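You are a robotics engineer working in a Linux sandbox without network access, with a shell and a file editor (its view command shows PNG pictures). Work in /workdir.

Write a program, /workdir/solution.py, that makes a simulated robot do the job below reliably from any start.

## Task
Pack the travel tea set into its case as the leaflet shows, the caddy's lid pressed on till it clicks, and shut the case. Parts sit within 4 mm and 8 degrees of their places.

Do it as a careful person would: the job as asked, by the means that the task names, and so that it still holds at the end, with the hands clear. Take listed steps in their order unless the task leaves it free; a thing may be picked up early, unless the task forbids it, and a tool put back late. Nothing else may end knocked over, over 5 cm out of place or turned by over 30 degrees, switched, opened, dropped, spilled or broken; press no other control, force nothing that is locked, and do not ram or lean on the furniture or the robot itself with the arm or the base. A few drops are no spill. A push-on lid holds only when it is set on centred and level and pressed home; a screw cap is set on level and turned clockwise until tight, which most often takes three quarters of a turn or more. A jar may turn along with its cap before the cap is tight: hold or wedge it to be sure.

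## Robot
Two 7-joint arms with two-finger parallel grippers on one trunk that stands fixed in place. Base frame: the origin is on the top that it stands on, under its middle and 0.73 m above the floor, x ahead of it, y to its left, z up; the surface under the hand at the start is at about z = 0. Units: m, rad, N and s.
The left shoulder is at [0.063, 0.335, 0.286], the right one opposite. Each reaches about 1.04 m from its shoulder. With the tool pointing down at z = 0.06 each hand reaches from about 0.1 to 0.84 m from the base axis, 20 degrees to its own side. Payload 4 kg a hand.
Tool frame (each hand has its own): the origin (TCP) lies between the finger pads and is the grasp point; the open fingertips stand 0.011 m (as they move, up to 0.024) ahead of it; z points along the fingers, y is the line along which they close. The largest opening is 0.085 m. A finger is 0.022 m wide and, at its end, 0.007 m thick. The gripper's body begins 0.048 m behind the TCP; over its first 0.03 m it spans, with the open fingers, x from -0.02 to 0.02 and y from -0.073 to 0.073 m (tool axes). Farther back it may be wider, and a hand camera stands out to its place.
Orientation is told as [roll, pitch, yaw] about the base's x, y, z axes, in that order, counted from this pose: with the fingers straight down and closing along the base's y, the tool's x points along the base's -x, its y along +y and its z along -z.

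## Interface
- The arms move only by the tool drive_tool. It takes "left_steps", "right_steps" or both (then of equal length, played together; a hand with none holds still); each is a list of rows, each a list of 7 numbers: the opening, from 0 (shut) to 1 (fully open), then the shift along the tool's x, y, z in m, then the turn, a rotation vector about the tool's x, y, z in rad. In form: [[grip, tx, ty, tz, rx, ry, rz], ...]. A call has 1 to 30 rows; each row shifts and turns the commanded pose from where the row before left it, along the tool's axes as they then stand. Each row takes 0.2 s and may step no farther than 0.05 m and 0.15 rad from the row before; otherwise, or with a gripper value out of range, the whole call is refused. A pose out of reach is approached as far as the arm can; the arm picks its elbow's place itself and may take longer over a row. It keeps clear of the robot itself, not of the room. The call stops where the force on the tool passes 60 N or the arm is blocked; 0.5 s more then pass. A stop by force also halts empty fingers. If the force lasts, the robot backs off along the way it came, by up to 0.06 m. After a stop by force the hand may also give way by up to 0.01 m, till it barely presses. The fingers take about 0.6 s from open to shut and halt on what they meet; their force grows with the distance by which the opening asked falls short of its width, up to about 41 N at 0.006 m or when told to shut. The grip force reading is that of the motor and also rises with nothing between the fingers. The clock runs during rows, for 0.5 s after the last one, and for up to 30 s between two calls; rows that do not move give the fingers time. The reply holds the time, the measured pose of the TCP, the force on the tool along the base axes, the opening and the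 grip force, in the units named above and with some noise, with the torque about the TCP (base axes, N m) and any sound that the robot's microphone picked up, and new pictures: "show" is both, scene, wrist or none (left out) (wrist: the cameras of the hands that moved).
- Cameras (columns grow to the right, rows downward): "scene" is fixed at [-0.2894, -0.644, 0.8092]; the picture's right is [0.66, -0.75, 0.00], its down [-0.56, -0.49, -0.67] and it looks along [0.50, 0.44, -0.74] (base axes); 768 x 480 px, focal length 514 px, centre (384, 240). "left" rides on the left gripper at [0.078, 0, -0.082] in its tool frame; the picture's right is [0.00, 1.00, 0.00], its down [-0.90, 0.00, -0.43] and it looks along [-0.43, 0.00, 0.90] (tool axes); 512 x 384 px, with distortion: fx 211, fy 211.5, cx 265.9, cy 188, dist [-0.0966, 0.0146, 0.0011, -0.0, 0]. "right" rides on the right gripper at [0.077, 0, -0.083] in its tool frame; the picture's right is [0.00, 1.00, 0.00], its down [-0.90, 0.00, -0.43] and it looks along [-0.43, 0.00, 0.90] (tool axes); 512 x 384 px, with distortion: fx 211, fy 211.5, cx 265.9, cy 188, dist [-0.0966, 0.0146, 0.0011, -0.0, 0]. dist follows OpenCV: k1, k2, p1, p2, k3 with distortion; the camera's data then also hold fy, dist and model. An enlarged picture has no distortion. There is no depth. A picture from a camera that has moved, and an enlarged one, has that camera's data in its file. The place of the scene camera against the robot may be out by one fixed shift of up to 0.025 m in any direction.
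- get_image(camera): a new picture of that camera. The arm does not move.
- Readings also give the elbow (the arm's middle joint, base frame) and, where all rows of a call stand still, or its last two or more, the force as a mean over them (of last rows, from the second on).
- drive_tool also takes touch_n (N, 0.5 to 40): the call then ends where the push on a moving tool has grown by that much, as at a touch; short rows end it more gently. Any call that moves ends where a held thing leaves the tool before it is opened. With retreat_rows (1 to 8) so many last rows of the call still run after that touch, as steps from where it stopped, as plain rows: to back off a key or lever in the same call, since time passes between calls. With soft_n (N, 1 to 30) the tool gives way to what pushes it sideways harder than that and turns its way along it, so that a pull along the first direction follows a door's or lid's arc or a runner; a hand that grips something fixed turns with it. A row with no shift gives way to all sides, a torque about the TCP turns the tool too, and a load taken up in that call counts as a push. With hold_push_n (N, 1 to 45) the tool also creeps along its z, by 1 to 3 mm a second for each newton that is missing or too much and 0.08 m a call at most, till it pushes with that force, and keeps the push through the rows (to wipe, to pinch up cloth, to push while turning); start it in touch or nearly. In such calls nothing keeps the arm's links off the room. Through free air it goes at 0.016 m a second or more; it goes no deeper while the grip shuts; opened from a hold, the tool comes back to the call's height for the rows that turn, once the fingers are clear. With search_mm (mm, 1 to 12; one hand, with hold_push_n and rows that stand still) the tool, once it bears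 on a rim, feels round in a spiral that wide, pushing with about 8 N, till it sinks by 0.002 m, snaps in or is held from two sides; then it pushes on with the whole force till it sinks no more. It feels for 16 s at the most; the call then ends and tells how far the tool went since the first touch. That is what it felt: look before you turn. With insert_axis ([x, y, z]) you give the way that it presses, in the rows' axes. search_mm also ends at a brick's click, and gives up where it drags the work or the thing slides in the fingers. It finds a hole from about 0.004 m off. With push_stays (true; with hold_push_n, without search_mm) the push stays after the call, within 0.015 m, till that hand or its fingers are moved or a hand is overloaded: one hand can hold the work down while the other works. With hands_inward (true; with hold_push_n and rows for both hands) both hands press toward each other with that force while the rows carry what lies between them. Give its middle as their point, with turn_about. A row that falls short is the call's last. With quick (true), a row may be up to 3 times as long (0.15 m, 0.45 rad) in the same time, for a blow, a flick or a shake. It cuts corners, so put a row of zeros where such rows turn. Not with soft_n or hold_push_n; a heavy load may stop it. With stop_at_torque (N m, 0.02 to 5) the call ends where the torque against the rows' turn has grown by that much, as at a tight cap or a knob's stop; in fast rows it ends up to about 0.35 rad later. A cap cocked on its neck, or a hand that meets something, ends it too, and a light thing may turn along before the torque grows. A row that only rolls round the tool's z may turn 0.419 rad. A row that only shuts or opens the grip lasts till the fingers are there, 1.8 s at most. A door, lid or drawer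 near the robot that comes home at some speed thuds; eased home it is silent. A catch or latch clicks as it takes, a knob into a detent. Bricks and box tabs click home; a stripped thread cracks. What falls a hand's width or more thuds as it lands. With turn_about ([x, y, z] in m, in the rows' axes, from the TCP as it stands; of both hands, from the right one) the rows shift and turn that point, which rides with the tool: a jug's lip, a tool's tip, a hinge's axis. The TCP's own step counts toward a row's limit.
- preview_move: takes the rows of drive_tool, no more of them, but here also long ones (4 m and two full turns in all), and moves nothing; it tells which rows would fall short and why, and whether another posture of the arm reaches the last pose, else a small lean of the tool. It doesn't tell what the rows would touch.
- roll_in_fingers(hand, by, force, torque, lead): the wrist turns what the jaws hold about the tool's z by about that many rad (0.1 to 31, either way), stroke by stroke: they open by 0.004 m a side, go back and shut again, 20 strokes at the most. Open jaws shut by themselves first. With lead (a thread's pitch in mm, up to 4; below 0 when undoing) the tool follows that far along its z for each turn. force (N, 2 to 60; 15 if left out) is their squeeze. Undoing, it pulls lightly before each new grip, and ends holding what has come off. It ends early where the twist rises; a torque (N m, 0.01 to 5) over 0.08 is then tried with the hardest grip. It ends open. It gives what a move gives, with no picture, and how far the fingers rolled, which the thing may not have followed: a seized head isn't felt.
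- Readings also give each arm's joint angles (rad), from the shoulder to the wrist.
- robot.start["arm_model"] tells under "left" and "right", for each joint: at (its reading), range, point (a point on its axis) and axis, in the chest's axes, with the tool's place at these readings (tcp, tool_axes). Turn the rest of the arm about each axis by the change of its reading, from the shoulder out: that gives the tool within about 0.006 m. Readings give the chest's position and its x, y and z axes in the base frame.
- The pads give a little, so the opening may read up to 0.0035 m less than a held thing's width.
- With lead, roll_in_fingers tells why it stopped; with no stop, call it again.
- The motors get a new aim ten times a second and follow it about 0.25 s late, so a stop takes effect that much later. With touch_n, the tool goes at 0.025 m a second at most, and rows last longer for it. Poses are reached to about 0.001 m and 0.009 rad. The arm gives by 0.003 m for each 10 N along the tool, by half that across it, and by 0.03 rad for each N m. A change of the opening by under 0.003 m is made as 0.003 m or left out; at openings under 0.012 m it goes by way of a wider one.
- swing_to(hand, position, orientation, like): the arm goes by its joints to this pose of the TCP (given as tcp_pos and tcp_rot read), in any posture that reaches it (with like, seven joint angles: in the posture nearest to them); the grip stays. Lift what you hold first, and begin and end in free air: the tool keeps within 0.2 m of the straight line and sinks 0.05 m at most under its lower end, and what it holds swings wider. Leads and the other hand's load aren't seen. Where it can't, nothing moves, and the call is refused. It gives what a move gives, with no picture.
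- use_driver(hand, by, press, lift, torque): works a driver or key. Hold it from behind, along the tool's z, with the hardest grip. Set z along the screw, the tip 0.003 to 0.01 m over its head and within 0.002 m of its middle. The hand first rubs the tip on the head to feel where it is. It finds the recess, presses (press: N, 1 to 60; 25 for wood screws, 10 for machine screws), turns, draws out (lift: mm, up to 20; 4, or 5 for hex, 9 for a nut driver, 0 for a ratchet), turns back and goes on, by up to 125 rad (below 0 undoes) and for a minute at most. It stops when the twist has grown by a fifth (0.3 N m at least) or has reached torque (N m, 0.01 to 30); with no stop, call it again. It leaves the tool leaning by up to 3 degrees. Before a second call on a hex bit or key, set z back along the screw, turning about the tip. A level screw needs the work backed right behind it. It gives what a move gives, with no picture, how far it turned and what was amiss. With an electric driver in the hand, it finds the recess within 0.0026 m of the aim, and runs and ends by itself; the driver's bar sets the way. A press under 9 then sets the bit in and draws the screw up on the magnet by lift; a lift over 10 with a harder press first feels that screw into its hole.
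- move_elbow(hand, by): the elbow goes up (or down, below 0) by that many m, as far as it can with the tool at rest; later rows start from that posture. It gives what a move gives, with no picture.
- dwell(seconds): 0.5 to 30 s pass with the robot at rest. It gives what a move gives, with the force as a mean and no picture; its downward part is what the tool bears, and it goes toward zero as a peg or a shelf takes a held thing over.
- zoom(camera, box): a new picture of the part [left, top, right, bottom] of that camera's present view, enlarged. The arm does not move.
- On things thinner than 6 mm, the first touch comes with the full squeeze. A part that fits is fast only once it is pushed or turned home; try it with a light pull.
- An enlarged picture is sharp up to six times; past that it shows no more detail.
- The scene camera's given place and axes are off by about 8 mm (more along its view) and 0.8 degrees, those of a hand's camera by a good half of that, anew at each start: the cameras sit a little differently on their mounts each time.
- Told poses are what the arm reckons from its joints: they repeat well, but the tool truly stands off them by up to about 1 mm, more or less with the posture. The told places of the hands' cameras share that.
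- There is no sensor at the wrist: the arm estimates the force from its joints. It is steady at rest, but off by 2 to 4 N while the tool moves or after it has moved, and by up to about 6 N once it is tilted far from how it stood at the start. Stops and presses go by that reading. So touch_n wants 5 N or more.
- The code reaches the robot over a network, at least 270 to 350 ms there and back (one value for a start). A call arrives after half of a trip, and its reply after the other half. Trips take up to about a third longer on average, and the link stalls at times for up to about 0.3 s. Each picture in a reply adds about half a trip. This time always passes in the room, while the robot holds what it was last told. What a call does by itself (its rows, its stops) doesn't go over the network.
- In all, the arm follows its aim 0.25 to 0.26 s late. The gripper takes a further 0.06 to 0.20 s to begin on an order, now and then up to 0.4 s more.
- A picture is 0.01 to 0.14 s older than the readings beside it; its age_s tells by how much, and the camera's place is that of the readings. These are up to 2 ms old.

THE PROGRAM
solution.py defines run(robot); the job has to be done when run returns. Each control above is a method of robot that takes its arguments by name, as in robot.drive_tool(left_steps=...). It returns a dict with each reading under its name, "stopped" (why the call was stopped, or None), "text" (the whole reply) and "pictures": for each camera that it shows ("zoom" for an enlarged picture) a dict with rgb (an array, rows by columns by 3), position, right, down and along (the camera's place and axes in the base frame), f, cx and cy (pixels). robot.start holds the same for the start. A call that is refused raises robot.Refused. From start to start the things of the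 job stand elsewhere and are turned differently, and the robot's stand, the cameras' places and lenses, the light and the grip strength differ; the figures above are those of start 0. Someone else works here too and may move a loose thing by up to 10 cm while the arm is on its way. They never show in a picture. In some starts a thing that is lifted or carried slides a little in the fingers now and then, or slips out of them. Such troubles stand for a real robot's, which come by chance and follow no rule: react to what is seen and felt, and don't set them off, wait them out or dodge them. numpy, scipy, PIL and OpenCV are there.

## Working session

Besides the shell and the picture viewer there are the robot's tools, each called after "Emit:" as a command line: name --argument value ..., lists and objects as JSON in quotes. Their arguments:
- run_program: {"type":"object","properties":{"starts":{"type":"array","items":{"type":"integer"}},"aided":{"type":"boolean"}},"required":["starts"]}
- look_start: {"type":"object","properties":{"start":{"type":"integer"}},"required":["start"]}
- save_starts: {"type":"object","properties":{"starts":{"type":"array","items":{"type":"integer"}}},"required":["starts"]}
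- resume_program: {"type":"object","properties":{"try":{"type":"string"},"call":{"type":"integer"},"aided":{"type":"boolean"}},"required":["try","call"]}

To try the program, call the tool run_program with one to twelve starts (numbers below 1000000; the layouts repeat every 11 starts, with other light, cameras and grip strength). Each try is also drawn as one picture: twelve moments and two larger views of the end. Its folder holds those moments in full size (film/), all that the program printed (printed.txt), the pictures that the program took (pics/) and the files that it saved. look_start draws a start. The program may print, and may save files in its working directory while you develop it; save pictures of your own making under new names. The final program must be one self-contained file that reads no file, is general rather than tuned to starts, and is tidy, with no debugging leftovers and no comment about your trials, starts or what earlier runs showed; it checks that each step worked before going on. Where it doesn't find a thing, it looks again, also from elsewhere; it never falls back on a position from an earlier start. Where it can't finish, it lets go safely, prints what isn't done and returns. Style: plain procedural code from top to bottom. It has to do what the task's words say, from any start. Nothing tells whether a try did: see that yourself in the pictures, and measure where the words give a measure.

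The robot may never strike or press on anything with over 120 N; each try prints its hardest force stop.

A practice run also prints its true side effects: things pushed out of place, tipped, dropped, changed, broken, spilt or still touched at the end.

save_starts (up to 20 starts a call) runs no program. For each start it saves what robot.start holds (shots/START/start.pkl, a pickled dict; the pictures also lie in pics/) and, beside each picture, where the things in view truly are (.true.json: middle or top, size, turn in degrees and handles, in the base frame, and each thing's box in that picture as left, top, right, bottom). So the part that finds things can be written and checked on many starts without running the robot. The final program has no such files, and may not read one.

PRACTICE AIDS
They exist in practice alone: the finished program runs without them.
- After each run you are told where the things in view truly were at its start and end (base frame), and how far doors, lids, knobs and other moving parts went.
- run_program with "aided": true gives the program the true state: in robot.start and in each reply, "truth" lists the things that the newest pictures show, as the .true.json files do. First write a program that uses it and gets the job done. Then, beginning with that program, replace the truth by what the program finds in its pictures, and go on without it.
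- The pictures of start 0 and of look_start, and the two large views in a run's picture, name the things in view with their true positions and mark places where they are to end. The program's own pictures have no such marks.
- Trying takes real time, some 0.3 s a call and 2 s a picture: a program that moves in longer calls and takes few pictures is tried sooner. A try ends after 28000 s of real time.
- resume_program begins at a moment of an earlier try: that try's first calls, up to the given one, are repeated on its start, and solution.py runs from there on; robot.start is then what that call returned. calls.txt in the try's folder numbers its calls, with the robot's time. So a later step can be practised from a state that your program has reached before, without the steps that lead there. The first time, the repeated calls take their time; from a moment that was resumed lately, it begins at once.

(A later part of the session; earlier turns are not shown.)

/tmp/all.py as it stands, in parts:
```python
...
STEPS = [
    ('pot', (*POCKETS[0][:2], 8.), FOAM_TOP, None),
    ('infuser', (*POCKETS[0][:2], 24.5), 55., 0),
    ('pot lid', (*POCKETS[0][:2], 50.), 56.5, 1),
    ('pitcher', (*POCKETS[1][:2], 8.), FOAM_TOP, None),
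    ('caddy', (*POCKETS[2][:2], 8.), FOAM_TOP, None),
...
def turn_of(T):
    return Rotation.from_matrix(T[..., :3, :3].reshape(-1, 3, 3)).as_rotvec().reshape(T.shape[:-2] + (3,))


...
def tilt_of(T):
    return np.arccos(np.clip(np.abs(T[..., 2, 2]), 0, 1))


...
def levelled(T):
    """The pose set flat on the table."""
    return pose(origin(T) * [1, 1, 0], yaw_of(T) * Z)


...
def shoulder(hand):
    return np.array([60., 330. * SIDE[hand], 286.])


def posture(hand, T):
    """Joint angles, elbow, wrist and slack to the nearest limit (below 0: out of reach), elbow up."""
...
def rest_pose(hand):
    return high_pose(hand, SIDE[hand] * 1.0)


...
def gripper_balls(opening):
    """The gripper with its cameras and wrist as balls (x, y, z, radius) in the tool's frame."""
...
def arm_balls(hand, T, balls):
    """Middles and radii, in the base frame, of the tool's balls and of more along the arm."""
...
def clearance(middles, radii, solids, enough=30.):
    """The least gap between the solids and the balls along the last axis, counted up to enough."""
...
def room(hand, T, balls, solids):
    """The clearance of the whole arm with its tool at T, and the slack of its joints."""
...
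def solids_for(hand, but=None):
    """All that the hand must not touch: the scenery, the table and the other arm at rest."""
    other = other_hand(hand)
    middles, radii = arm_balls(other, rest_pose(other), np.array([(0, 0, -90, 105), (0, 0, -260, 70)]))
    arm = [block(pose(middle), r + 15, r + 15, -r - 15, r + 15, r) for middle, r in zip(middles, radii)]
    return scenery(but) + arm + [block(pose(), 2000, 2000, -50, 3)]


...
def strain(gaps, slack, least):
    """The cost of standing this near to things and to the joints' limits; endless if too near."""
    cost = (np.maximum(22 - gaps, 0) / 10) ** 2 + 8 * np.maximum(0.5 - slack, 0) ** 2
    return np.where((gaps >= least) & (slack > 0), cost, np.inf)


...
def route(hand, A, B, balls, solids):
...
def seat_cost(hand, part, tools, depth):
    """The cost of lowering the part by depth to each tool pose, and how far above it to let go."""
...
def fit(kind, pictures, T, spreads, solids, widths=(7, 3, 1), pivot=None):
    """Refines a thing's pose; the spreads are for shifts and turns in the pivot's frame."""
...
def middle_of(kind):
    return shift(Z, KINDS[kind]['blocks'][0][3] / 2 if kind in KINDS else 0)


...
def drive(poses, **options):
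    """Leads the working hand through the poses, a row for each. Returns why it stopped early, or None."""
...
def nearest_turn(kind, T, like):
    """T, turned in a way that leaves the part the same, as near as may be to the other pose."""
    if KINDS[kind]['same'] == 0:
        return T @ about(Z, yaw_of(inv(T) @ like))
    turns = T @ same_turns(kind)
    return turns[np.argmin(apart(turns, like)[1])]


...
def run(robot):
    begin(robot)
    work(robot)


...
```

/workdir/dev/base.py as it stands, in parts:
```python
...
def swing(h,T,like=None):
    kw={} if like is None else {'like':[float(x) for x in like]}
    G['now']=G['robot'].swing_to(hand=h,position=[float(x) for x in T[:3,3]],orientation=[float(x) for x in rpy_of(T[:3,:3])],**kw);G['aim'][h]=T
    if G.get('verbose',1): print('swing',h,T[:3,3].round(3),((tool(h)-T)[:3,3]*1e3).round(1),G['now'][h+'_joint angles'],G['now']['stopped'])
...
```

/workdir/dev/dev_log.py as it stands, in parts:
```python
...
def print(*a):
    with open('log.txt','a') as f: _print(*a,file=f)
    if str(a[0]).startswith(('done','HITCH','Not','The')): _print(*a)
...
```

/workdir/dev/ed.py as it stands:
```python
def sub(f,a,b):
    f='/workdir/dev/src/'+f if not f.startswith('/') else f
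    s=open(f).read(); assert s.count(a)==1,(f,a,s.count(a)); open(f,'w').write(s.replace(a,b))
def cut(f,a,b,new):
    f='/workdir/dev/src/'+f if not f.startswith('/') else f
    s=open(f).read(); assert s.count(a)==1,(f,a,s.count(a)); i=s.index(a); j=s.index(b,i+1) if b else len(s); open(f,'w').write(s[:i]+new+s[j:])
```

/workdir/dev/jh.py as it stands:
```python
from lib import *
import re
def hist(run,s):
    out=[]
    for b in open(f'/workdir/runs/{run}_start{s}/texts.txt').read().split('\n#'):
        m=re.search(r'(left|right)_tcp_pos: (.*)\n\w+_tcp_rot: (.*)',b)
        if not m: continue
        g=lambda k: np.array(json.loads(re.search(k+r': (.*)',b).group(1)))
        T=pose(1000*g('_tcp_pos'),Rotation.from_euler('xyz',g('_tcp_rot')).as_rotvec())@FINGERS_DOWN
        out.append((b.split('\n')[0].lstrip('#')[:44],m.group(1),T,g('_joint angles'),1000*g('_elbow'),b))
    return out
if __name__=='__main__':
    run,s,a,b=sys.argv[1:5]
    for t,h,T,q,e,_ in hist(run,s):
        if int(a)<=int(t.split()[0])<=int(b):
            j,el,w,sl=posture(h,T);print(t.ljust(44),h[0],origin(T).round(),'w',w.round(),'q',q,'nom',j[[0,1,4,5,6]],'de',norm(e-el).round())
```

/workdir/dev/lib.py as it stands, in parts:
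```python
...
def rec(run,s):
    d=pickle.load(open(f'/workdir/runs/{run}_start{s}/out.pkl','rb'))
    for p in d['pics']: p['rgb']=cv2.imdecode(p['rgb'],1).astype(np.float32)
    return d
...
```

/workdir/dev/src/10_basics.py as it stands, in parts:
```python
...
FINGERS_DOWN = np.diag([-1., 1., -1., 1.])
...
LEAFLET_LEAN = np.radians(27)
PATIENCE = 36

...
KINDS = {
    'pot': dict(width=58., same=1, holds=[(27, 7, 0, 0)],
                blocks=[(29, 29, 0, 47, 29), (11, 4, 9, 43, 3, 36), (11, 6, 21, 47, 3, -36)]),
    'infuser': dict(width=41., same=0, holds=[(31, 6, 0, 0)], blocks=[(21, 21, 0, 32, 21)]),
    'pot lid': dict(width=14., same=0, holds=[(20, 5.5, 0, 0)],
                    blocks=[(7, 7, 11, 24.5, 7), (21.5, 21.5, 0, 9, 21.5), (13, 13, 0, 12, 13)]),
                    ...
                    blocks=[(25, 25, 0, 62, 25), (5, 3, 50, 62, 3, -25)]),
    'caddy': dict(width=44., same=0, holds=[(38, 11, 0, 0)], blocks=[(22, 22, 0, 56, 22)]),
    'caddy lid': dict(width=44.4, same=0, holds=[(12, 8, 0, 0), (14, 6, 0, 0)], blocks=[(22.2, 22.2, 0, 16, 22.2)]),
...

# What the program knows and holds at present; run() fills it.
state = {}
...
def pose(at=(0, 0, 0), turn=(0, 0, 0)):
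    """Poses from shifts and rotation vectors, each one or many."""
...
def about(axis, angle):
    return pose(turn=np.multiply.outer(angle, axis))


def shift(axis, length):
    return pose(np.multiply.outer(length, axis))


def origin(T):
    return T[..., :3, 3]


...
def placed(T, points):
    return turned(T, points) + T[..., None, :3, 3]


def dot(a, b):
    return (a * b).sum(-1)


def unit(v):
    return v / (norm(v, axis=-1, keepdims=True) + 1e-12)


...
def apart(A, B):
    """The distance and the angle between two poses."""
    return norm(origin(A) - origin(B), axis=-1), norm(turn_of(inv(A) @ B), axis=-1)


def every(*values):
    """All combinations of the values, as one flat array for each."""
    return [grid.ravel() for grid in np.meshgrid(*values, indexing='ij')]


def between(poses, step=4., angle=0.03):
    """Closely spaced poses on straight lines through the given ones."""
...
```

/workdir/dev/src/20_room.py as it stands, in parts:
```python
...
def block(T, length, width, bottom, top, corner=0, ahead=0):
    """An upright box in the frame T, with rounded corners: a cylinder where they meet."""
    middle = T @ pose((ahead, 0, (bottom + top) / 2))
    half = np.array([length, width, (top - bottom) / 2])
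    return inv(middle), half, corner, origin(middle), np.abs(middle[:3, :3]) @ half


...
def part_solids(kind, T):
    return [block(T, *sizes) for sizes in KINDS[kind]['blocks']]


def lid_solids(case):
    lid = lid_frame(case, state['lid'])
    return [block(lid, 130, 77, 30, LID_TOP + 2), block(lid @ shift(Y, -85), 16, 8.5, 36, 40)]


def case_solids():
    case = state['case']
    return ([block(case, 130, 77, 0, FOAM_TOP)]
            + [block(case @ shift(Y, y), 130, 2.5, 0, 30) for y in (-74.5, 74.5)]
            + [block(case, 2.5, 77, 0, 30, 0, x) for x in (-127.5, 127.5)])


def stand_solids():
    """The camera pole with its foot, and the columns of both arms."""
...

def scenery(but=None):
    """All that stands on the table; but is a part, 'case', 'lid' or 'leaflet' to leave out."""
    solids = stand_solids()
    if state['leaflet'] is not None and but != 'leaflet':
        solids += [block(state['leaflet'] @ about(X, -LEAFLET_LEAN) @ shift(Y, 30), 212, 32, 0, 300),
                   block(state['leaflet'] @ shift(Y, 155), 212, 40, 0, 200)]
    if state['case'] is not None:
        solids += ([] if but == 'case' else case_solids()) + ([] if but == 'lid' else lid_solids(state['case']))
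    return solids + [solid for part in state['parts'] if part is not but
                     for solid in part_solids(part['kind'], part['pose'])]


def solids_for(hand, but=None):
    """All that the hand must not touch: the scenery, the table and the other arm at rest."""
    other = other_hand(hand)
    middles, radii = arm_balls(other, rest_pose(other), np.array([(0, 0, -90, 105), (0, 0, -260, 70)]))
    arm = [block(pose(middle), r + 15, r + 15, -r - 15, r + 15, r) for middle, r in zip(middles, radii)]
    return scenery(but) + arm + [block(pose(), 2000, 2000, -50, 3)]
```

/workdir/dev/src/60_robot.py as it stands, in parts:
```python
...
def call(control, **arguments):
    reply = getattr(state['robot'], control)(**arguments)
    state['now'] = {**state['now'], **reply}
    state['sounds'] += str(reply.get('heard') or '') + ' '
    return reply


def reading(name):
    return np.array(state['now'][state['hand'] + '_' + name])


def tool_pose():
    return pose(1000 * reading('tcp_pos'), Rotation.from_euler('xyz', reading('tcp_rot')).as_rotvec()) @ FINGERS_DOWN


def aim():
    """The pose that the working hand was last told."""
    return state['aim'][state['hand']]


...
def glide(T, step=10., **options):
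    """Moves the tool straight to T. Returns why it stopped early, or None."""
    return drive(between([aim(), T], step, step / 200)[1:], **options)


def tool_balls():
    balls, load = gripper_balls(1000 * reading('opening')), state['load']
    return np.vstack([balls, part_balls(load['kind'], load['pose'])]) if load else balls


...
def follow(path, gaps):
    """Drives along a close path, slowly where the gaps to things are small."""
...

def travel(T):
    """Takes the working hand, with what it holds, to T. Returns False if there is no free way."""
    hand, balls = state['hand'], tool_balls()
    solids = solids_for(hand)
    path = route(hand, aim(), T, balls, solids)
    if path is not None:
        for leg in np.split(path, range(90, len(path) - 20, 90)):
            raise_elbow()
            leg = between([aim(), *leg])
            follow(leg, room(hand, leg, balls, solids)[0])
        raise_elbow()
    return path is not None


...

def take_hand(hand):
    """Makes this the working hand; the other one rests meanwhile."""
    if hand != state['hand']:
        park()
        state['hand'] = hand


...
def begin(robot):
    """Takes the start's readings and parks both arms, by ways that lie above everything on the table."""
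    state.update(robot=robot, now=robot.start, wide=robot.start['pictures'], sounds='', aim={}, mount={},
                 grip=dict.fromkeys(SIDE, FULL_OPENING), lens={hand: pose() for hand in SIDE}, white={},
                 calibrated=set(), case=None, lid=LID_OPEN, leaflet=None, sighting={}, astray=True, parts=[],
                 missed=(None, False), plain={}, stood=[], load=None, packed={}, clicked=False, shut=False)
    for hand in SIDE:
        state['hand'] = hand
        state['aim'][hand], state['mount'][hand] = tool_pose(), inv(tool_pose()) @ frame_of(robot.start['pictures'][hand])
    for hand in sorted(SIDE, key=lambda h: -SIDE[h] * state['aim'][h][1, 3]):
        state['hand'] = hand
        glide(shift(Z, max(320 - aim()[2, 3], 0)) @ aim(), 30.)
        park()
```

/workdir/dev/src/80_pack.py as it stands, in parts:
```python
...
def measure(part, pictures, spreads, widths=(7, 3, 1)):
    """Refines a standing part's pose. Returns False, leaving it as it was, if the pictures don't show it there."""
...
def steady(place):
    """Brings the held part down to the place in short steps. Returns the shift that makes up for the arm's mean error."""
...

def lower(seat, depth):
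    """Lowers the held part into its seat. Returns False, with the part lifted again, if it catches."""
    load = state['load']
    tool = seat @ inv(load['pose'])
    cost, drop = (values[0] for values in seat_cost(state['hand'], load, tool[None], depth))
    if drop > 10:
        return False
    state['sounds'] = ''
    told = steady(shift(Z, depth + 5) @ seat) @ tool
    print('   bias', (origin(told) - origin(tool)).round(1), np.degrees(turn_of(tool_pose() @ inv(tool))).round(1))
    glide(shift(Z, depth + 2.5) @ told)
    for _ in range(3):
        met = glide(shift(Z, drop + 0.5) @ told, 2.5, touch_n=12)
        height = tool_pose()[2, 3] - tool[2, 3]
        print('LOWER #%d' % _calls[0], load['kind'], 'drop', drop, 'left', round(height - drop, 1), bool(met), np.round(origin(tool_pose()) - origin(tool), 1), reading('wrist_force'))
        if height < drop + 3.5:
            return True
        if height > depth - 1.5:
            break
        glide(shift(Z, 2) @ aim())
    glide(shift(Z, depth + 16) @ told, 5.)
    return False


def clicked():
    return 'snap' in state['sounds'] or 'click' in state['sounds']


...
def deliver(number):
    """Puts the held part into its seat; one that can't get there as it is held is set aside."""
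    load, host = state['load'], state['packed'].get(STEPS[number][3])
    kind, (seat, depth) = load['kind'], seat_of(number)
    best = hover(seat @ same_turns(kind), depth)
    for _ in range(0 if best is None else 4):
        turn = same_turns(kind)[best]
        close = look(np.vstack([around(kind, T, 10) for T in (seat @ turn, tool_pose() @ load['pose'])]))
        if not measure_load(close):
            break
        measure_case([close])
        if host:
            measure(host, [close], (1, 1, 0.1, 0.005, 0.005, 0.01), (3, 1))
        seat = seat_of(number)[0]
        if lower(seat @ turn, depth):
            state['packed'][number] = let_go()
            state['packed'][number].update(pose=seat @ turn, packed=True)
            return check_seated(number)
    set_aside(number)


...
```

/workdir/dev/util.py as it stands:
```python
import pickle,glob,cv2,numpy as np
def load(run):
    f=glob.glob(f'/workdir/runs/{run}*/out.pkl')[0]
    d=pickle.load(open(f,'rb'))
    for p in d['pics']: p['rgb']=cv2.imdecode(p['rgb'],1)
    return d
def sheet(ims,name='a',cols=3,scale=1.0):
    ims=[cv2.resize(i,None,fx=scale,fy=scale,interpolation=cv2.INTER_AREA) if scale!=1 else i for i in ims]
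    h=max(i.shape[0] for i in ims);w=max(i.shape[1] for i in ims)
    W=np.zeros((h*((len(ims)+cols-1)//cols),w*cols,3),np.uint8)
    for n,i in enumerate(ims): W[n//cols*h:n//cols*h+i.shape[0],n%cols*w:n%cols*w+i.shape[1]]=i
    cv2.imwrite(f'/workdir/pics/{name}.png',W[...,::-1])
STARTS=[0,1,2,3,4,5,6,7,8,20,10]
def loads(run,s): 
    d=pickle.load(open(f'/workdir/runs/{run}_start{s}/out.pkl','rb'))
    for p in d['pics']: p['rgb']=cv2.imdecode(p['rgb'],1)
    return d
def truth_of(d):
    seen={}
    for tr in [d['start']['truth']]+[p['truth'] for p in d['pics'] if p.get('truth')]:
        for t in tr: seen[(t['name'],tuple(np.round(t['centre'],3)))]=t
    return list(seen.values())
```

View /workdir/pics/a.png

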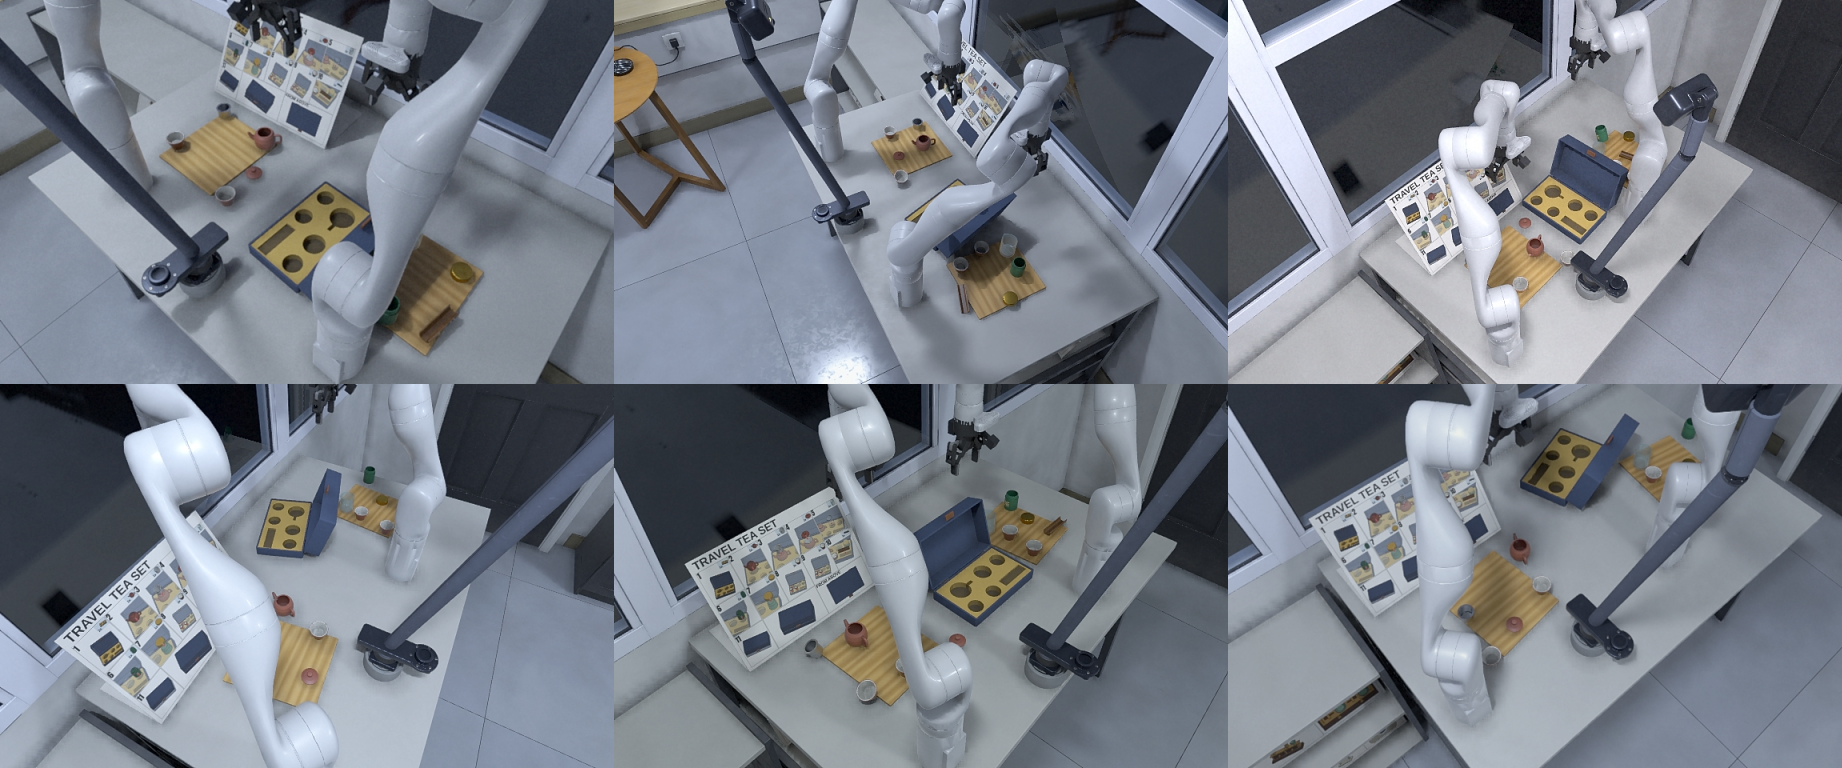

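```bash
cd /workdir/dev; python - <<'E'
import json,glob,numpy as np
def ray(s,u,v):
    j=json.load(open(sorted(glob.glob(f'/workdir/shots/{s}/pics/*scene.json'))[0]))
    r=np.array(j['along'])+np.array(j['right'])*(u-j['cx'])/j['f']+np.array(j['down'])*(v-j['cy'])/j['f']
    return np.array(j['position']),r
def at(s,U,V,z,col,row):
    p,r=ray(s,(U-col*614)/0.8,(V-row*384)/0.8);return (1e3*(p+r*(z-p[2])/r[2])).round()
print('door foot',at(5,1740,142,-0.73,2,0),at(5,1835,212,-0.73,2,0))
print('table corners 5',at(5,1752,172,0,2,0),at(5,1590,80,0,2,0),at(5,1360,255,0,2,0))
print('table corners 2',at(2,1158,297,0,1,0),at(2,805,135,0,1,0))
print('table corners 9',at(9,1176,540,0,1,1),at(9,692,637,0,1,1),at(9,985,465,0,1,1))
print('table corners 8',at(8,490,510,0,0,1),at(8,78,688,0,0,1),at(8,322,455,0,0,1))
print('table corners 1',at(1,28,176,0,0,0))
E
```

```text
door foot [  142. -1698.  -730.] [ -475. -1571.  -730.]
table corners 5 [-148. -799.    0.] [ 629. -812.    0.] [640. 396.   0.]
table corners 2 [ 737. -698.    0.] [ -3. 464.   0.]
table corners 9 [ -46. -698.    0.] [744. 516.   0.] [ 659. -649.    0.]
table corners 8 [-144. -790.    0.] [653. 415.   0.] [ 588. -842.    0.]
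table corners 1 [-97. 569.   0.]
```

```bash
cd /workdir/dev; python - <<'E'
from ed import *
cut('20_room.py','def scenery(but=None):','def solids_for','''def wall_solid():
    """The wall, which stands close behind the leaflet's prop and behind the case."""
    distance = WALL_AT_LEAST if state['leaflet'] is None else state['leaflet'][0, 3] + 222
    if state['case'] is not None:
        distance = max(distance, placed(state['case'], np.transpose(every((-130, 130), (-77, 77), [0])))[:, 0].max() + 60)
    return block(pose((distance + 150, 0, 0)), 150, 2000, -50, 2000)


def scenery(but=None):
    """All that stands on and by the table; but is a part, 'case', 'lid' or 'leaflet' to leave out."""
    solids = stand_solids() + [wall_solid()]
    if state['leaflet'] is not None and but != 'leaflet':
        solids += [block(state['leaflet'] @ about(X, -LEAFLET_LEAN) @ shift(Y, 30), 212, 32, 0, 300),
                   block(state['leaflet'] @ shift(Y, 155), 212, 40, 0, 200)]
    if state['case'] is not None:
        solids += ([] if but == 'case' else case_solids()) + ([] if but == 'lid' else lid_solids(state['case']))
    return solids + [solid for part in state['parts'] if part is not but
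                     for solid in part_solids(part['kind'], part['pose'])]


''')
sub('10_basics.py','PATIENCE = 36','WALL_AT_LEAST = 630.\nPATIENCE = 36')
sub('10_basics.py',"""blocks=[(22, 22, 0, 56, 22)]),""","""blocks=[(22, 22, 0, 56, 22)]),""")
E
grep -n "blocks'\]" src/*.py; time python tplan.py
```

```text
src/20_room.py:67:    for length, width, bottom, top, corner, *ahead in KINDS[kind]['blocks']:
src/20_room.py:133:    return [block(T, *sizes) for sizes in KINDS[kind]['blocks']]
src/55_detect.py:45:    return shift(Z, KINDS[kind]['blocks'][0][3] / 2 if kind in KINDS else 0)
0
   pitcher NO DIRECT; pick only [(np.float64(0.5), 'right', 8)]
   scoop right 9.7 lean 39 drop 1.0 r1 125 r2 142 top 97 gap 6 0.4s
   lid [(57, 'left', 8, 10, [-14, 9, -9, -14, 0]), (57, 'left', 8, 10, [-14, 9, -9, -14, 0])]
1
   pitcher NO DIRECT; pick only [(np.float64(5.1), 'right', 40)]
   cup right 6.5 lean 39 drop 0.0 r1 133 r2 112 top 56 gap 8 1.0s
   cup right 8.4 lean 48 drop 0.0 r1 128 r2 155 top 217 gap 15 0.5s
   lid [(18, 'right', 3, 0, [-5, 19, 29, 45, 55]), (20, 'left', 3, 0, [0, 24, 0, -5, 0])]
2
   cup right 4.5 lean 39 drop 0.0 r1 139 r2 140 top 162 gap 9 0.5s
   lid [(17, 'right', 3, 0, [-35, -10, 15, 35, 55]), (18, 'right', 3, 0, [-59, -35, -20, -5, 5])]
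3
   scoop right 8.0 lean 39 drop 1.0 r1 138 r2 136 top 69 gap 13 0.3s
   lid [(25, 'left', 3, 0, [5, 19, -15, -24, 0]), (26, 'left', 3, 5, [0, 24, 5, -5, 0])]
4
   lid [(23, 'left', 3, 0, [10, 25, 15, -5, 0]), (27, 'left', 3, 5, [0, 25, 5, 0, 5])]
5
   lid [(17, 'right', 3, 0, [-24, 0, 19, 39, 54]), (19, 'right', 3, 0, [-45, -19, -9, -4, 0])]
6
   pitcher right 10.5 lean 39 drop 0.0 r1 99 r2 222 top 210 gap 15 0.6s
   cup right 5.2 lean 39 drop 0.0 r1 140 r2 140 top 217 gap 12 0.5s
   lid [(17, 'right', 3, 0, [-30, -5, 20, 40, 55]), (20, 'right', 3, 0, [-45, -20, -10, -5, 0])]
7
   lid [(17, 'right', 3, 0, [-34, -9, 14, 34, 55]), (18, 'right', 3, 0, [-59, -34, -19, -4, 4])]
8
   lid [(54, 'right', 8, 5, [-29, -5, -24, -19, 0]), (57, 'right', 8, 10, [-29, -5, -19, -15, 0])]
9
   lid [(19, 'left', 3, 0, [-5, 20, 15, 25, 35]), (19, 'left', 3, 0, [-5, 20, 15, 25, 35])]
10
   lid [(24, 'left', 3, 0, [5, 20, -15, -25, 0]), (26, 'left', 3, 5, [0, 25, 0, -5, 0])]
real	1m26.553s
user	1m28.682s
sys	0m0.513s
```

```bash
cd /workdir/dev; python - <<'E'
from ed import *
sub('10_basics.py',"blocks=[(22, 22, 0, 56, 22)]),","blocks=[(22, 22, 0, 44, 22), (19.3, 19.3, 0, 56, 19.3)]),")
sub('55_detect.py',"shift(Z, KINDS[kind]['blocks'][0][3] / 2 if kind in KINDS else 0)","shift(Z, max(sizes[3] for sizes in KINDS[kind]['blocks']) / 2 if kind in KINDS else 0)")
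cut('60_robot.py','def travel(T):','def take_hand','''def swing(T):
    """Takes the arm by its joints to T, into the posture that the planning takes for granted."""
    hand = state['hand']
    call('swing_to', hand=hand, position=(origin(T) / 1000).tolist(), like=posture(hand, T)[0].tolist(),
         orientation=Rotation.from_matrix((T @ FINGERS_DOWN)[:3, :3]).as_euler('xyz').tolist())
    state['aim'][hand] = T if np.dot(apart(tool_pose(), T), (1 / 2, 1 / 0.025)) < 1 else tool_pose()


def straighten_arm():
    """Brings the elbow up again where it has sagged, and unwinds the shoulder where there is room for that."""
    hand = state['hand']
    joints, elbow = posture(hand, aim())[:2]
    wound = abs(reading('joint angles')[0] - joints[0])
    if norm(1000 * reading('elbow') - elbow) > (140 if wound < 0.55 else 40):
        call('move_elbow', hand=hand, by=0.3)
        wound = abs(reading('joint angles')[0] - joints[0])
    sway = 700 * max(abs(joints[1]), abs(reading('joint angles')[1])) * (1 - np.cos(min(wound, np.pi) / 2))
    if wound > 0.8 and clearance(*arm_balls(hand, aim(), tool_balls()), solids_for(hand), 250.) > min(sway, 150) + 35:
        print('UNWIND #%d' % _calls[0], round(wound, 2), round(sway), reading('joint angles'), joints)
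        swing(aim())


def travel(T):
    """Takes the working hand, with what it holds, to T. Returns False if there is no free way."""
    hand, balls = state['hand'], tool_balls()
    solids = solids_for(hand)
    path = route(hand, aim(), T, balls, solids)
    if path is None:
        return False
    effort = np.cumsum(np.r_[0, np.maximum(np.abs(np.diff(posture(hand, path)[0][:, 0])) / 0.8, 1 / 90)])
    straighten_arm()
    for leg in np.split(path, np.searchsorted(effort, np.arange(1, effort[-1] - 0.2))):
        leg = between([aim(), *leg])
        follow(leg, room(hand, leg, balls, solids)[0])
        straighten_arm()
    return True


def park():
    if not travel(rest_pose(state['hand'])):
        raise RuntimeError('there is no free way to the rest pose')


def rise_to_rest():
    """Takes the working hand from any posture up, in toward its shoulder and round to its rest pose."""
    hand = state['hand']
    glide(shift(Z, max(380 - aim()[2, 3], 0)) @ aim(), 30.)
    out = (origin(aim()) - shoulder(hand)) * [1, 1, 0]
    glide(pose(380 * unit(out) - out) @ aim(), 30.)
    swing(rest_pose(hand))


''')
cut('60_robot.py',"        glide(shift(Z, max(320 - aim()[2, 3], 0)) @ aim(), 30.)\n        park()",None,"        rise_to_rest()\n\n\n")
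E
tail -22 src/60_robot.py; python jh.py 019 17 1 400 | awk '{print}' | grep -v zoom | tail -32 | cut -c1-210; python - <<'E'
import pickle,glob,numpy as np
for f in sorted(glob.glob('/workdir/shots/*/start.pkl')):
    s=pickle.load(open(f,'rb'));print(f.split('/')[3],[ (s[h+'_tcp_pos'],s[h+'_tcp_rot'][2],s[h+'_joint angles']) for h in ('left','right')])
E
```

```text
def around(kind, T, margin):
    """Points that enclose a thing with that margin."""
    points = placed(T, look_of(kind)[0][::5, 0])
    return np.vstack([points + margin * way for way in (X, Y, -X, -Y)])


def begin(robot):
    """Takes the start's readings and parks both arms, by ways that lie above everything on the table."""
    state.update(robot=robot, now=robot.start, wide=robot.start['pictures'], sounds='', aim={}, mount={},
                 grip=dict.fromkeys(SIDE, FULL_OPENING), lens={hand: pose() for hand in SIDE}, white={},
                 calibrated=set(), case=None, lid=LID_OPEN, leaflet=None, sighting={}, astray=True, parts=[],
                 missed=(None, False), plain={}, stood=[], load=None, packed={}, clicked=False, shut=False)
    for hand in SIDE:
        state['hand'] = hand
        state['aim'][hand], state['mount'][hand] = tool_pose(), inv(tool_pose()) @ frame_of(robot.start['pictures'][hand])
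    for hand in sorted(SIDE, key=lambda h: -SIDE[h] * state['aim'][h][1, 3]):
        state['hand'] = hand
        rise_to_rest()


114 move_elbow {"hand": "left", "by": 0.3}   l [444. 257.  89.] w [526. 237. 387.] q [ 3.   -0.71  2.69  1.74  0.33  1.06  2.19] nom [0.2  0.66 0.02 1.03 2.44] de 75.0
115 drive_tool {"left_steps": 11}            l [413.  66. 102.] w [431.  37. 409.] q [ 3.06 -1.21  1.64  1.74  1.16  1.54  1.41] nom [0.67 0.62 0.05 0.91 2.33] de 322.0
116 drive_tool {"left_steps": 1}             l [413.  67. 102.] w [430.  37. 409.] q [ 3.06 -1.21  1.64  1.74  1.16  1.54  1.41] nom [0.67 0.62 0.05 0.91 2.33] de 322.0
117 move_elbow {"hand": "left", "by": 0.3}   l [413.  67. 102.] w [430.  37. 409.] q [ 3.06 -1.2   1.65  1.74  1.15  1.53  1.42] nom [0.67 0.62 0.05 0.91 2.33] de 318.0
118 drive_tool {"left_steps": 12}            l [414.  67. 103.] w [432.  37. 410.] q [ 3.06 -1.18  1.66  1.74  1.14  1.52  1.43] nom [0.67 0.62 0.05 0.92 2.34] de 313.0
119 drive_tool {"left_steps": 1}             l [414.  67. 103.] w [432.  37. 410.] q [ 3.06 -1.18  1.66  1.74  1.14  1.52  1.43] nom [0.67 0.62 0.05 0.92 2.34] de 314.0
120 move_elbow {"hand": "left", "by": 0.3}   l [414.  67. 103.] w [432.  37. 410.] q [ 3.06 -1.18  1.66  1.74  1.14  1.52  1.43] nom [0.67 0.62 0.05 0.92 2.34] de 314.0
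121 drive_tool {"left_steps": 12}            l [413.  65. 103.] w [430.  38. 411.] q [ 3.06 -1.23  1.61  1.74  1.18  1.56  1.4 ] nom [0.67 0.62 0.05 0.91 2.34] de 329.0
122 drive_tool {"left_steps": 1}             l [413.  65. 103.] w [430.  38. 411.] q [ 3.06 -1.23  1.61  1.74  1.18  1.56  1.4 ] nom [0.67 0.62 0.05 0.91 2.34] de 329.0
123 move_elbow {"hand": "left", "by": 0.3}   l [414.  66. 102.] w [431.  39. 410.] q [ 3.06 -1.21  1.63  1.74  1.16  1.54  1.41] nom [0.67 0.62 0.04 0.9  2.34] de 322.0
124 drive_tool {"left_steps": 12}            l [415.  65. 102.] w [431.  38. 410.] q [ 3.06 -1.21  1.64  1.74  1.16  1.54  1.42] nom [0.67 0.62 0.04 0.91 2.34] de 322.0
125 drive_tool {"left_steps": 1}             l [415.  65. 102.] w [431.  38. 410.] q [ 3.06 -1.21  1.63  1.74  1.16  1.54  1.42] nom [0.67 0.62 0.05 0.91 2.34] de 322.0
126 move_elbow {"hand": "left", "by": 0.3}   l [415.  65. 103.] w [432.  38. 411.] q [ 3.06 -1.19  1.65  1.74  1.15  1.52  1.43] nom [0.67 0.62 0.05 0.91 2.34] de 316.0
127 drive_tool {"left_steps": 12}            l [416.  64. 102.] w [433.  38. 410.] q [ 3.06 -1.19  1.65  1.73  1.15  1.52  1.43] nom [0.66 0.62 0.04 0.91 2.34] de 316.0
128 drive_tool {"left_steps": 1}             l [416.  64. 103.] w [433.  37. 411.] q [ 3.06 -1.19  1.65  1.73  1.15  1.52  1.43] nom [0.67 0.62 0.05 0.91 2.34] de 315.0
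129 move_elbow {"hand": "left", "by": 0.3}   l [417.  64. 103.] w [433.  38. 411.] q [ 3.06 -1.18  1.67  1.74  1.14  1.5   1.43] nom [0.66 0.62 0.04 0.9  2.34] de 312.0
130 drive_tool {"left_steps": 12}            l [418.  63. 103.] w [433.  38. 411.] q [ 3.06 -1.18  1.67  1.74  1.14  1.5   1.44] nom [0.66 0.62 0.04 0.91 2.34] de 311.0
131 drive_tool {"left_steps": 1}             l [417.  63. 103.] w [433.  38. 411.] q [ 3.06 -1.18  1.67  1.74  1.14  1.5   1.44] nom [0.66 0.62 0.04 0.91 2.34] de 311.0
132 move_elbow {"hand": "left", "by": 0.3}   l [417.  63. 103.] w [433.  38. 411.] q [ 3.06 -1.18  1.67  1.74  1.14  1.5   1.44] nom [0.66 0.62 0.04 0.91 2.34] de 311.0
133 drive_tool {"left_steps": 12}            l [418.  62. 103.] w [434.  37. 411.] q [ 3.06 -1.2   1.65  1.73  1.16  1.52  1.43] nom [0.66 0.62 0.04 0.91 2.34] de 316.0
134 drive_tool {"left_steps": 1}             l [418.  62. 103.] w [434.  37. 411.] q [ 3.06 -1.2   1.65  1.73  1.16  1.52  1.43] nom [0.66 0.62 0.04 0.91 2.34] de 316.0
135 move_elbow {"hand": "left", "by": 0.3}   l [418.  62. 103.] w [434.  37. 411.] q [ 3.06 -1.18  1.67  1.73  1.14  1.5   1.44] nom [0.66 0.62 0.04 0.91 2.34] de 311.0
136 drive_tool {"left_steps": 12}            l [419.  61. 104.] w [433.  37. 412.] q [ 3.06 -1.18  1.67  1.73  1.15  1.5   1.43] nom [0.67 0.62 0.04 0.9  2.33] de 311.0
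137 drive_tool {"left_steps": 1}             l [419.  61. 104.] w [432.  37. 412.] q [ 3.06 -1.18  1.67  1.73  1.15  1.5   1.43] nom [0.67 0.62 0.05 0.9  2.33] de 311.0
138 move_elbow {"hand": "left", "by": 0.3}   l [419.  61. 104.] w [432.  37. 412.] q [ 3.06 -1.18  1.67  1.73  1.15  1.5   1.43] nom [0.67 0.62 0.05 0.9  2.33] de 311.0
139 drive_tool {"left_steps": 12}            l [420.  60. 104.] w [433.  36. 412.] q [ 3.06 -1.19  1.66  1.73  1.16  1.51  1.42] nom [0.67 0.62 0.05 0.9  2.33] de 315.0
140 drive_tool {"left_steps": 1}             l [420.  60. 104.] w [433.  36. 412.] q [ 3.06 -1.19  1.66  1.73  1.16  1.51  1.42] nom [0.67 0.62 0.04 0.9  2.33] de 315.0
141 move_elbow {"hand": "left", "by": 0.3}   l [420.  60. 104.] w [432.  38. 412.] q [ 3.06 -1.19  1.65  1.74  1.16  1.5   1.42] nom [0.67 0.62 0.04 0.89 2.34] de 315.0
142 drive_tool {"left_steps": 17}            l [390. 341. 224.] w [402. 352. 533.] q [ 2.03 -0.76  1.45  1.97  0.72  1.36  0.45] nom [-0.06  0.18 -0.04  1.06  1.35] de 275.0
143 move_elbow {"hand": "left", "by": 0.3}   l [390. 340. 224.] w [403. 352. 533.] q [ 2.83 -0.18  2.94  1.96  0.    1.05  1.37] nom [-0.07  0.18 -0.04  1.06  1.35] de 1.0
144 drive_tool {"left_steps": 21}            l [266. 650. 377.] w [266. 652. 687.] q [ 1.59 -0.18  2.54  1.47  0.1   1.53 -0.05] nom [-1.    0.16 -0.    1.53  0.  ] de 23.0
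145 drive_tool {"left_steps": 1}             l [266. 650. 377.] w [265. 652. 687.] q [ 1.59 -0.18  2.54  1.47  0.1   1.53 -0.04] nom [-1.    0.16 -0.    1.53  0.01] de 22.0
0 [([0.5423, -0.0322, 0.2888], 0.0, [0.569, 0.768, -0.199, 0.787, 0.138, 1.597, 2.431]), ([0.4298, -0.618, 0.2462], 0.0, [-0.478, 0.431, 0.278, 1.518, -0.122, 1.208, -2.367])]
1 [([0.3604, 0.1081, 0.352], 0.002, [0.314, 0.169, -0.382, 1.541, 0.061, 1.445, 2.442]), ([0.4336, -0.1519, 0.2732], 0.004, [-0.051, 0.361, -0.682, 1.616, 0.237, 1.248, 2.468])]
10 [([0.5402, -0.0578, 0.2912], 0.0, [0.623, 0.817, -0.173, 0.681, 0.126, 1.651, 2.41]), ([0.4319, -0.5764, 0.328], 0.002, [-0.258, 0.34, 0.478, 1.407, -0.154, 1.433, -2.407])]
11 [([0.5416, -0.0413, 0.2848], 0.0, [0.585, 0.782, -0.194, 0.771, 0.136, 1.595, 2.421]), ([0.4235, -0.6216, 0.3363], 0.0, [-0.422, 0.38, 0.398, 1.311, -0.145, 1.48, -2.334])]
12 [([0.4109, 0.2058, 0.3124], 0.002, [-0.6, 0.508, -1.44, 1.634, 0.508, 1.454, 2.253]), ([0.435, -0.1497, 0.2846], 0.0, [-0.049, 0.36, -0.693, 1.583, 0.239, 1.286, 2.461])]
19 [([0.374, -0.0427, 0.3355], 0.002, [0.88, 0.424, 0.021, 1.223, -0.009, 1.492, 2.281]), ([0.1678, -0.6626, 0.3418], 0.005, [-0.759, 0.093, 0.555, 1.662, -0.045, 1.401, -1.815])]
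2 [([0.4387, 0.1384, 0.2891], 0.002, [-0.072, 0.398, -0.778, 1.543, 0.284, 1.318, 2.402]), ([0.4761, -0.2623, 0.3305], 0.0, [-0.609, 0.564, -1.316, 1.442, 0.545, 1.545, 2.464])]
3 [([0.5355, -0.0913, 0.2494], 0.0, [0.747, 0.866, 0.073, 0.702, -0.056, 1.576, 2.442]), ([0.4258, -0.4604, 0.345], 0.0, [0.384, 0.234, 0.939, 1.555, -0.19, 1.447, -2.576])]
4 [([0.3755, -0.0142, 0.2783], 0.0, [0.782, 0.405, -0.066, 1.44, 0.026, 1.299, 2.292]), ([0.3995, -0.4182, 0.3297], 0.002, [0.918, 0.38, 1.628, 1.707, -0.382, 1.466, -2.382])]
5 [([0.3757, -0.0193, 0.2493], 0.0, [0.564, 0.469, -0.417, 1.482, 0.195, 1.232, 2.136]), ([0.4414, -0.4789, 0.3236], 0.0, [0.295, 0.305, 0.915, 1.548, -0.244, 1.407, -2.505])]
6 [([0.5418, 0.0406, 0.3307], 0.0, [0.41, 0.649, -0.3, 0.888, 0.18, 1.623, 2.499]), ([0.46, -0.426, 0.2729], 0.0, [0.478, 0.382, 1.011, 1.665, -0.339, 1.283, -2.545])]
7 [([0.4186, 0.1898, 0.2599], 0.0, [-0.169, 0.309, -0.702, 1.731, 0.213, 1.18, 2.55]), ([0.4296, -0.1642, 0.3257], 0.0, [-0.141, 0.318, -0.771, 1.513, 0.223, 1.4, 2.499])]
8 [([0.5443, -0.0011, 0.32], 0.0, [0.541, 0.712, -0.15, 0.787, 0.099, 1.646, 2.494]), ([0.46, -0.5956, 0.2986], 0.0, [-0.253, 0.443, 0.532, 1.363, -0.222, 1.395, -2.36])]
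9 [([0.5383, 0.0763, 0.3353], 0.0, [0.281, 0.609, -0.443, 0.974, 0.248, 1.606, 2.498]), ([0.4704, -0.2726, 0.26], 0.0, [-0.52, 0.459, -0.967, 1.639, 0.394, 1.253, 2.618])]
```

```bash
cd /workdir/dev; cat > t5.py <<'E'
from lib import *
for s in (11,12,15,18,19,21):
    d=rec('019',s);prev=None
    for n in d['notes']:
        if n['what']=='measure' and n['kind']=='caddy':
            state.update(pickle.loads(n['state']));p=d['pics'][n['pics'][0]]
            if 4 in state['packed']:
                host=state['packed'][4];seat=state['case']@pose(STEPS[4][1]);seat=nearest_turn('caddy',seat,n['T'])
                V=pose(origin(seat))@levelled(pose(turn=turn_of(p['tool']@FINGERS_DOWN)))
                tr=[np.array(t['centre'])*1e3 for t in p['truth'] if t['name'] in('small tea caddy',)][0]
                tc=[t for t in p['truth'] if t['name']=='travel tea case'][0]
                top=lambda T: origin(inv(V)@T@shift(Z,56))-[0,0,56]
                out=f"{s} load {bool(state['load'])} old {top(n['T'])} tilt {np.degrees(tilt_of(n['T'])):.1f}"
                if state['load']:
                    held=part_solids('caddy lid',p['tool']@state['load']['pose'])
                    T,sc,sh=fit('caddy',[p],seat,(0.7,0.7,0.1,0.003,0.003,0.01),scenery(host)+held,(3,1,1),seat@middle_of('caddy'))
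                    out+=f' new {top(T)} {sc:.2f}'
                    T,sc,sh=fit('caddy',[p],seat,(0.7,0.7,2,0.003,0.003,0.01),scenery(host)+held,(3,1,1),seat@middle_of('caddy'))
                    out+=f' freez {top(T)} {sc:.2f} casez {origin(seat)[2]-8:.2f}'
                print(out)
E
python t5.py
```

```text
11 load False old [ 0.23  0.58 -0.6 ] tilt 0.4
11 load True old [ 0.61 -0.47 -0.58] tilt 0.3 new [ 0.25 -0.47 -0.  ] 0.81 freez [ 0.26 -0.47 -0.02] 0.83 casez 0.17
12 load False old [-0.02  0.09 -0.26] tilt 0.7
12 load True old [-0.24  0.3  -0.25] tilt 0.7 new [-0.32  0.28 -0.  ] 0.86 freez [-0.26  0.29 -0.09] 0.86 casez 0.30
15 load False old [ 0.17  0.18 -0.77] tilt 0.2
15 load True old [ 0.48  0.48 -0.76] tilt 0.2 new [ 0.09  0.44 -0.01] 0.87 freez [ 0.17  0.45 -0.16] 0.87 casez 0.83
18 load False old [ 0.28 -0.64  0.15] tilt 0.2
18 load True old [ 0.38 -0.41  0.14] tilt 0.2 new [ 0.46 -0.41  0.01] 0.91 freez [ 0.33 -0.41  0.26] 0.91 casez 0.17
19 load False old [ 0.02  0.02 -0.13] tilt 0.5
19 load True old [ 0.17  0.07 -0.13] tilt 0.5 new [0.13 0.01 0.01] 0.87 freez [0.08 0.   0.1 ] 0.88 casez 1.36
21 load False old [ 1.89 -0.57 -0.31] tilt 0.4
21 load True old [-0.32 -0.58 -0.29] tilt 0.2 new [-0.42 -0.56  0.  ] 0.86 freez [-0.44 -0.56  0.05] 0.87 casez -0.15
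```

```bash
cd /workdir/dev; python - <<'E'
from ed import *
sub('10_basics.py',"""# What the program knows and holds at present; run() fills it.""","""# Parts with sharp edges and little play: the half length of the rim that has to fit, and whether it
# goes over its counterpart (1) or into it (-1).
SNUG = {'caddy lid': (20., 1), 'scoop': (46., -1)}

# What the program knows and holds at present; run() fills it.""")
cut('80_pack.py','def lower(seat, depth):','def clicked','''def way_in(seat, depth, drop):
    """The held part's poses from over its seat down to where it is let go. A snug one dips one side
    in, draws that side against the rim and then levels out."""
    load, hand = state['load'], state['hand']
    if load['kind'] not in SNUG:
        return shift(Z, np.array([depth + 2.5, drop + 0.5])) @ seat
    (reach, over), ways = SNUG[load['kind']], []
    heights = np.maximum(depth + np.array([5, 0.6, 0.2, -3.3, -5.5, -depth]), drop + 0.5)
    for side in (1, -1):
        axis = side * unit((seat @ inv(load['pose']))[:3, 1] * [1, 1, 0])
        places = pose(np.outer(heights, Z) + over * np.outer([1.4, 1.4, -1, -0.8, 0, 0], np.cross(axis, Z)) + origin(seat),
                      np.outer([1, 1, 1, 0.5, 0, 0], axis) * 3.1 / reach) @ pose(turn=turn_of(seat))
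        balls = gripper_balls(KINDS[load['kind']]['width'])
        cost = strain(*room(hand, places[:3] @ inv(load['pose']), balls[balls[:, 2] < -10], solids_for(hand)), 1.5).max()
        ways.append((cost, places))
    cost, places = min(ways, key=lambda way: way[0])
    return places if np.isfinite(cost) else shift(Z, heights) @ seat


def lower(seat, depth):
    """Lowers the held part into its seat. Returns False, with the part lifted again, if it catches."""
    load = state['load']
    tool = seat @ inv(load['pose'])
    cost, drop = (values[0] for values in seat_cost(state['hand'], load, tool[None], depth))
    if drop > 10:
        return False
    state['sounds'] = ''
    places = way_in(seat, depth, drop)
    tools = steady(shift(Z, depth + 5 - (places[0] @ inv(seat) @ seat)[2, 3] + seat[2, 3]) @ places[0]) @ places @ inv(load['pose'])
    glide(tools[0])
    path = between(tools, *((1., 0.012) if load['kind'] in SNUG else (2.5, 0.012)))
    for _ in range(3):
        met = drive(path[np.argmin(apart(path, aim())[0]):][1 - len(path):], touch_n=12)
        height = (tool_pose() @ load['pose'])[2, 3] - seat[2, 3]
        print('LOWER #%d' % _calls[0], load['kind'], 'drop', drop, 'left', round(height - drop, 1), bool(met), np.round(origin(tool_pose()) - origin(tool), 1), reading('wrist_force'))
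        if height < drop + 3.5:
            return True
        if height > depth - 1.5:
            break
        glide(shift(Z, 2) @ aim())
    glide(shift(Z, depth + 16 - height) @ aim(), 5.)
    glide(shift(Z, depth + 16) @ tool)
    return False


''')
sub('80_pack.py',"steady(shift(Z, depth + 5 - (places[0] @ inv(seat) @ seat)[2, 3] + seat[2, 3]) @ places[0])","steady(shift(Z, seat[2, 3] + depth + 5 - places[0, 2, 3]) @ places[0])")
sub('80_pack.py',"""            measure(host, [close], (1, 1, 0.1, 0.005, 0.005, 0.01), (3, 1))
""","""            host['pose'] = nearest_turn(host['kind'], state['case'] @ pose(STEPS[STEPS[number][3]][1]), host['pose'])
            measure(host, [close], (0.8, 0.8, 0.1, 0.003, 0.003, 0.04), (3, 1, 1))
""")
E
sed -n '/^def steady/,/^def way_in/p' src/80_pack.py
```

```text
def steady(place):
    """Brings the held part down to the place in short steps. Returns the shift that makes up for the arm's mean error."""
    load, errors = state['load'], []
    for height in (9, 6, 3, 0):
        step = shift(Z, height) @ place
        glide(step @ inv(load['pose']), 5.)
        errors.append(origin(tool_pose() @ load['pose']) - origin(step))
    return pose(-np.mean(errors, axis=0))


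def way_in(seat, depth, drop):
```

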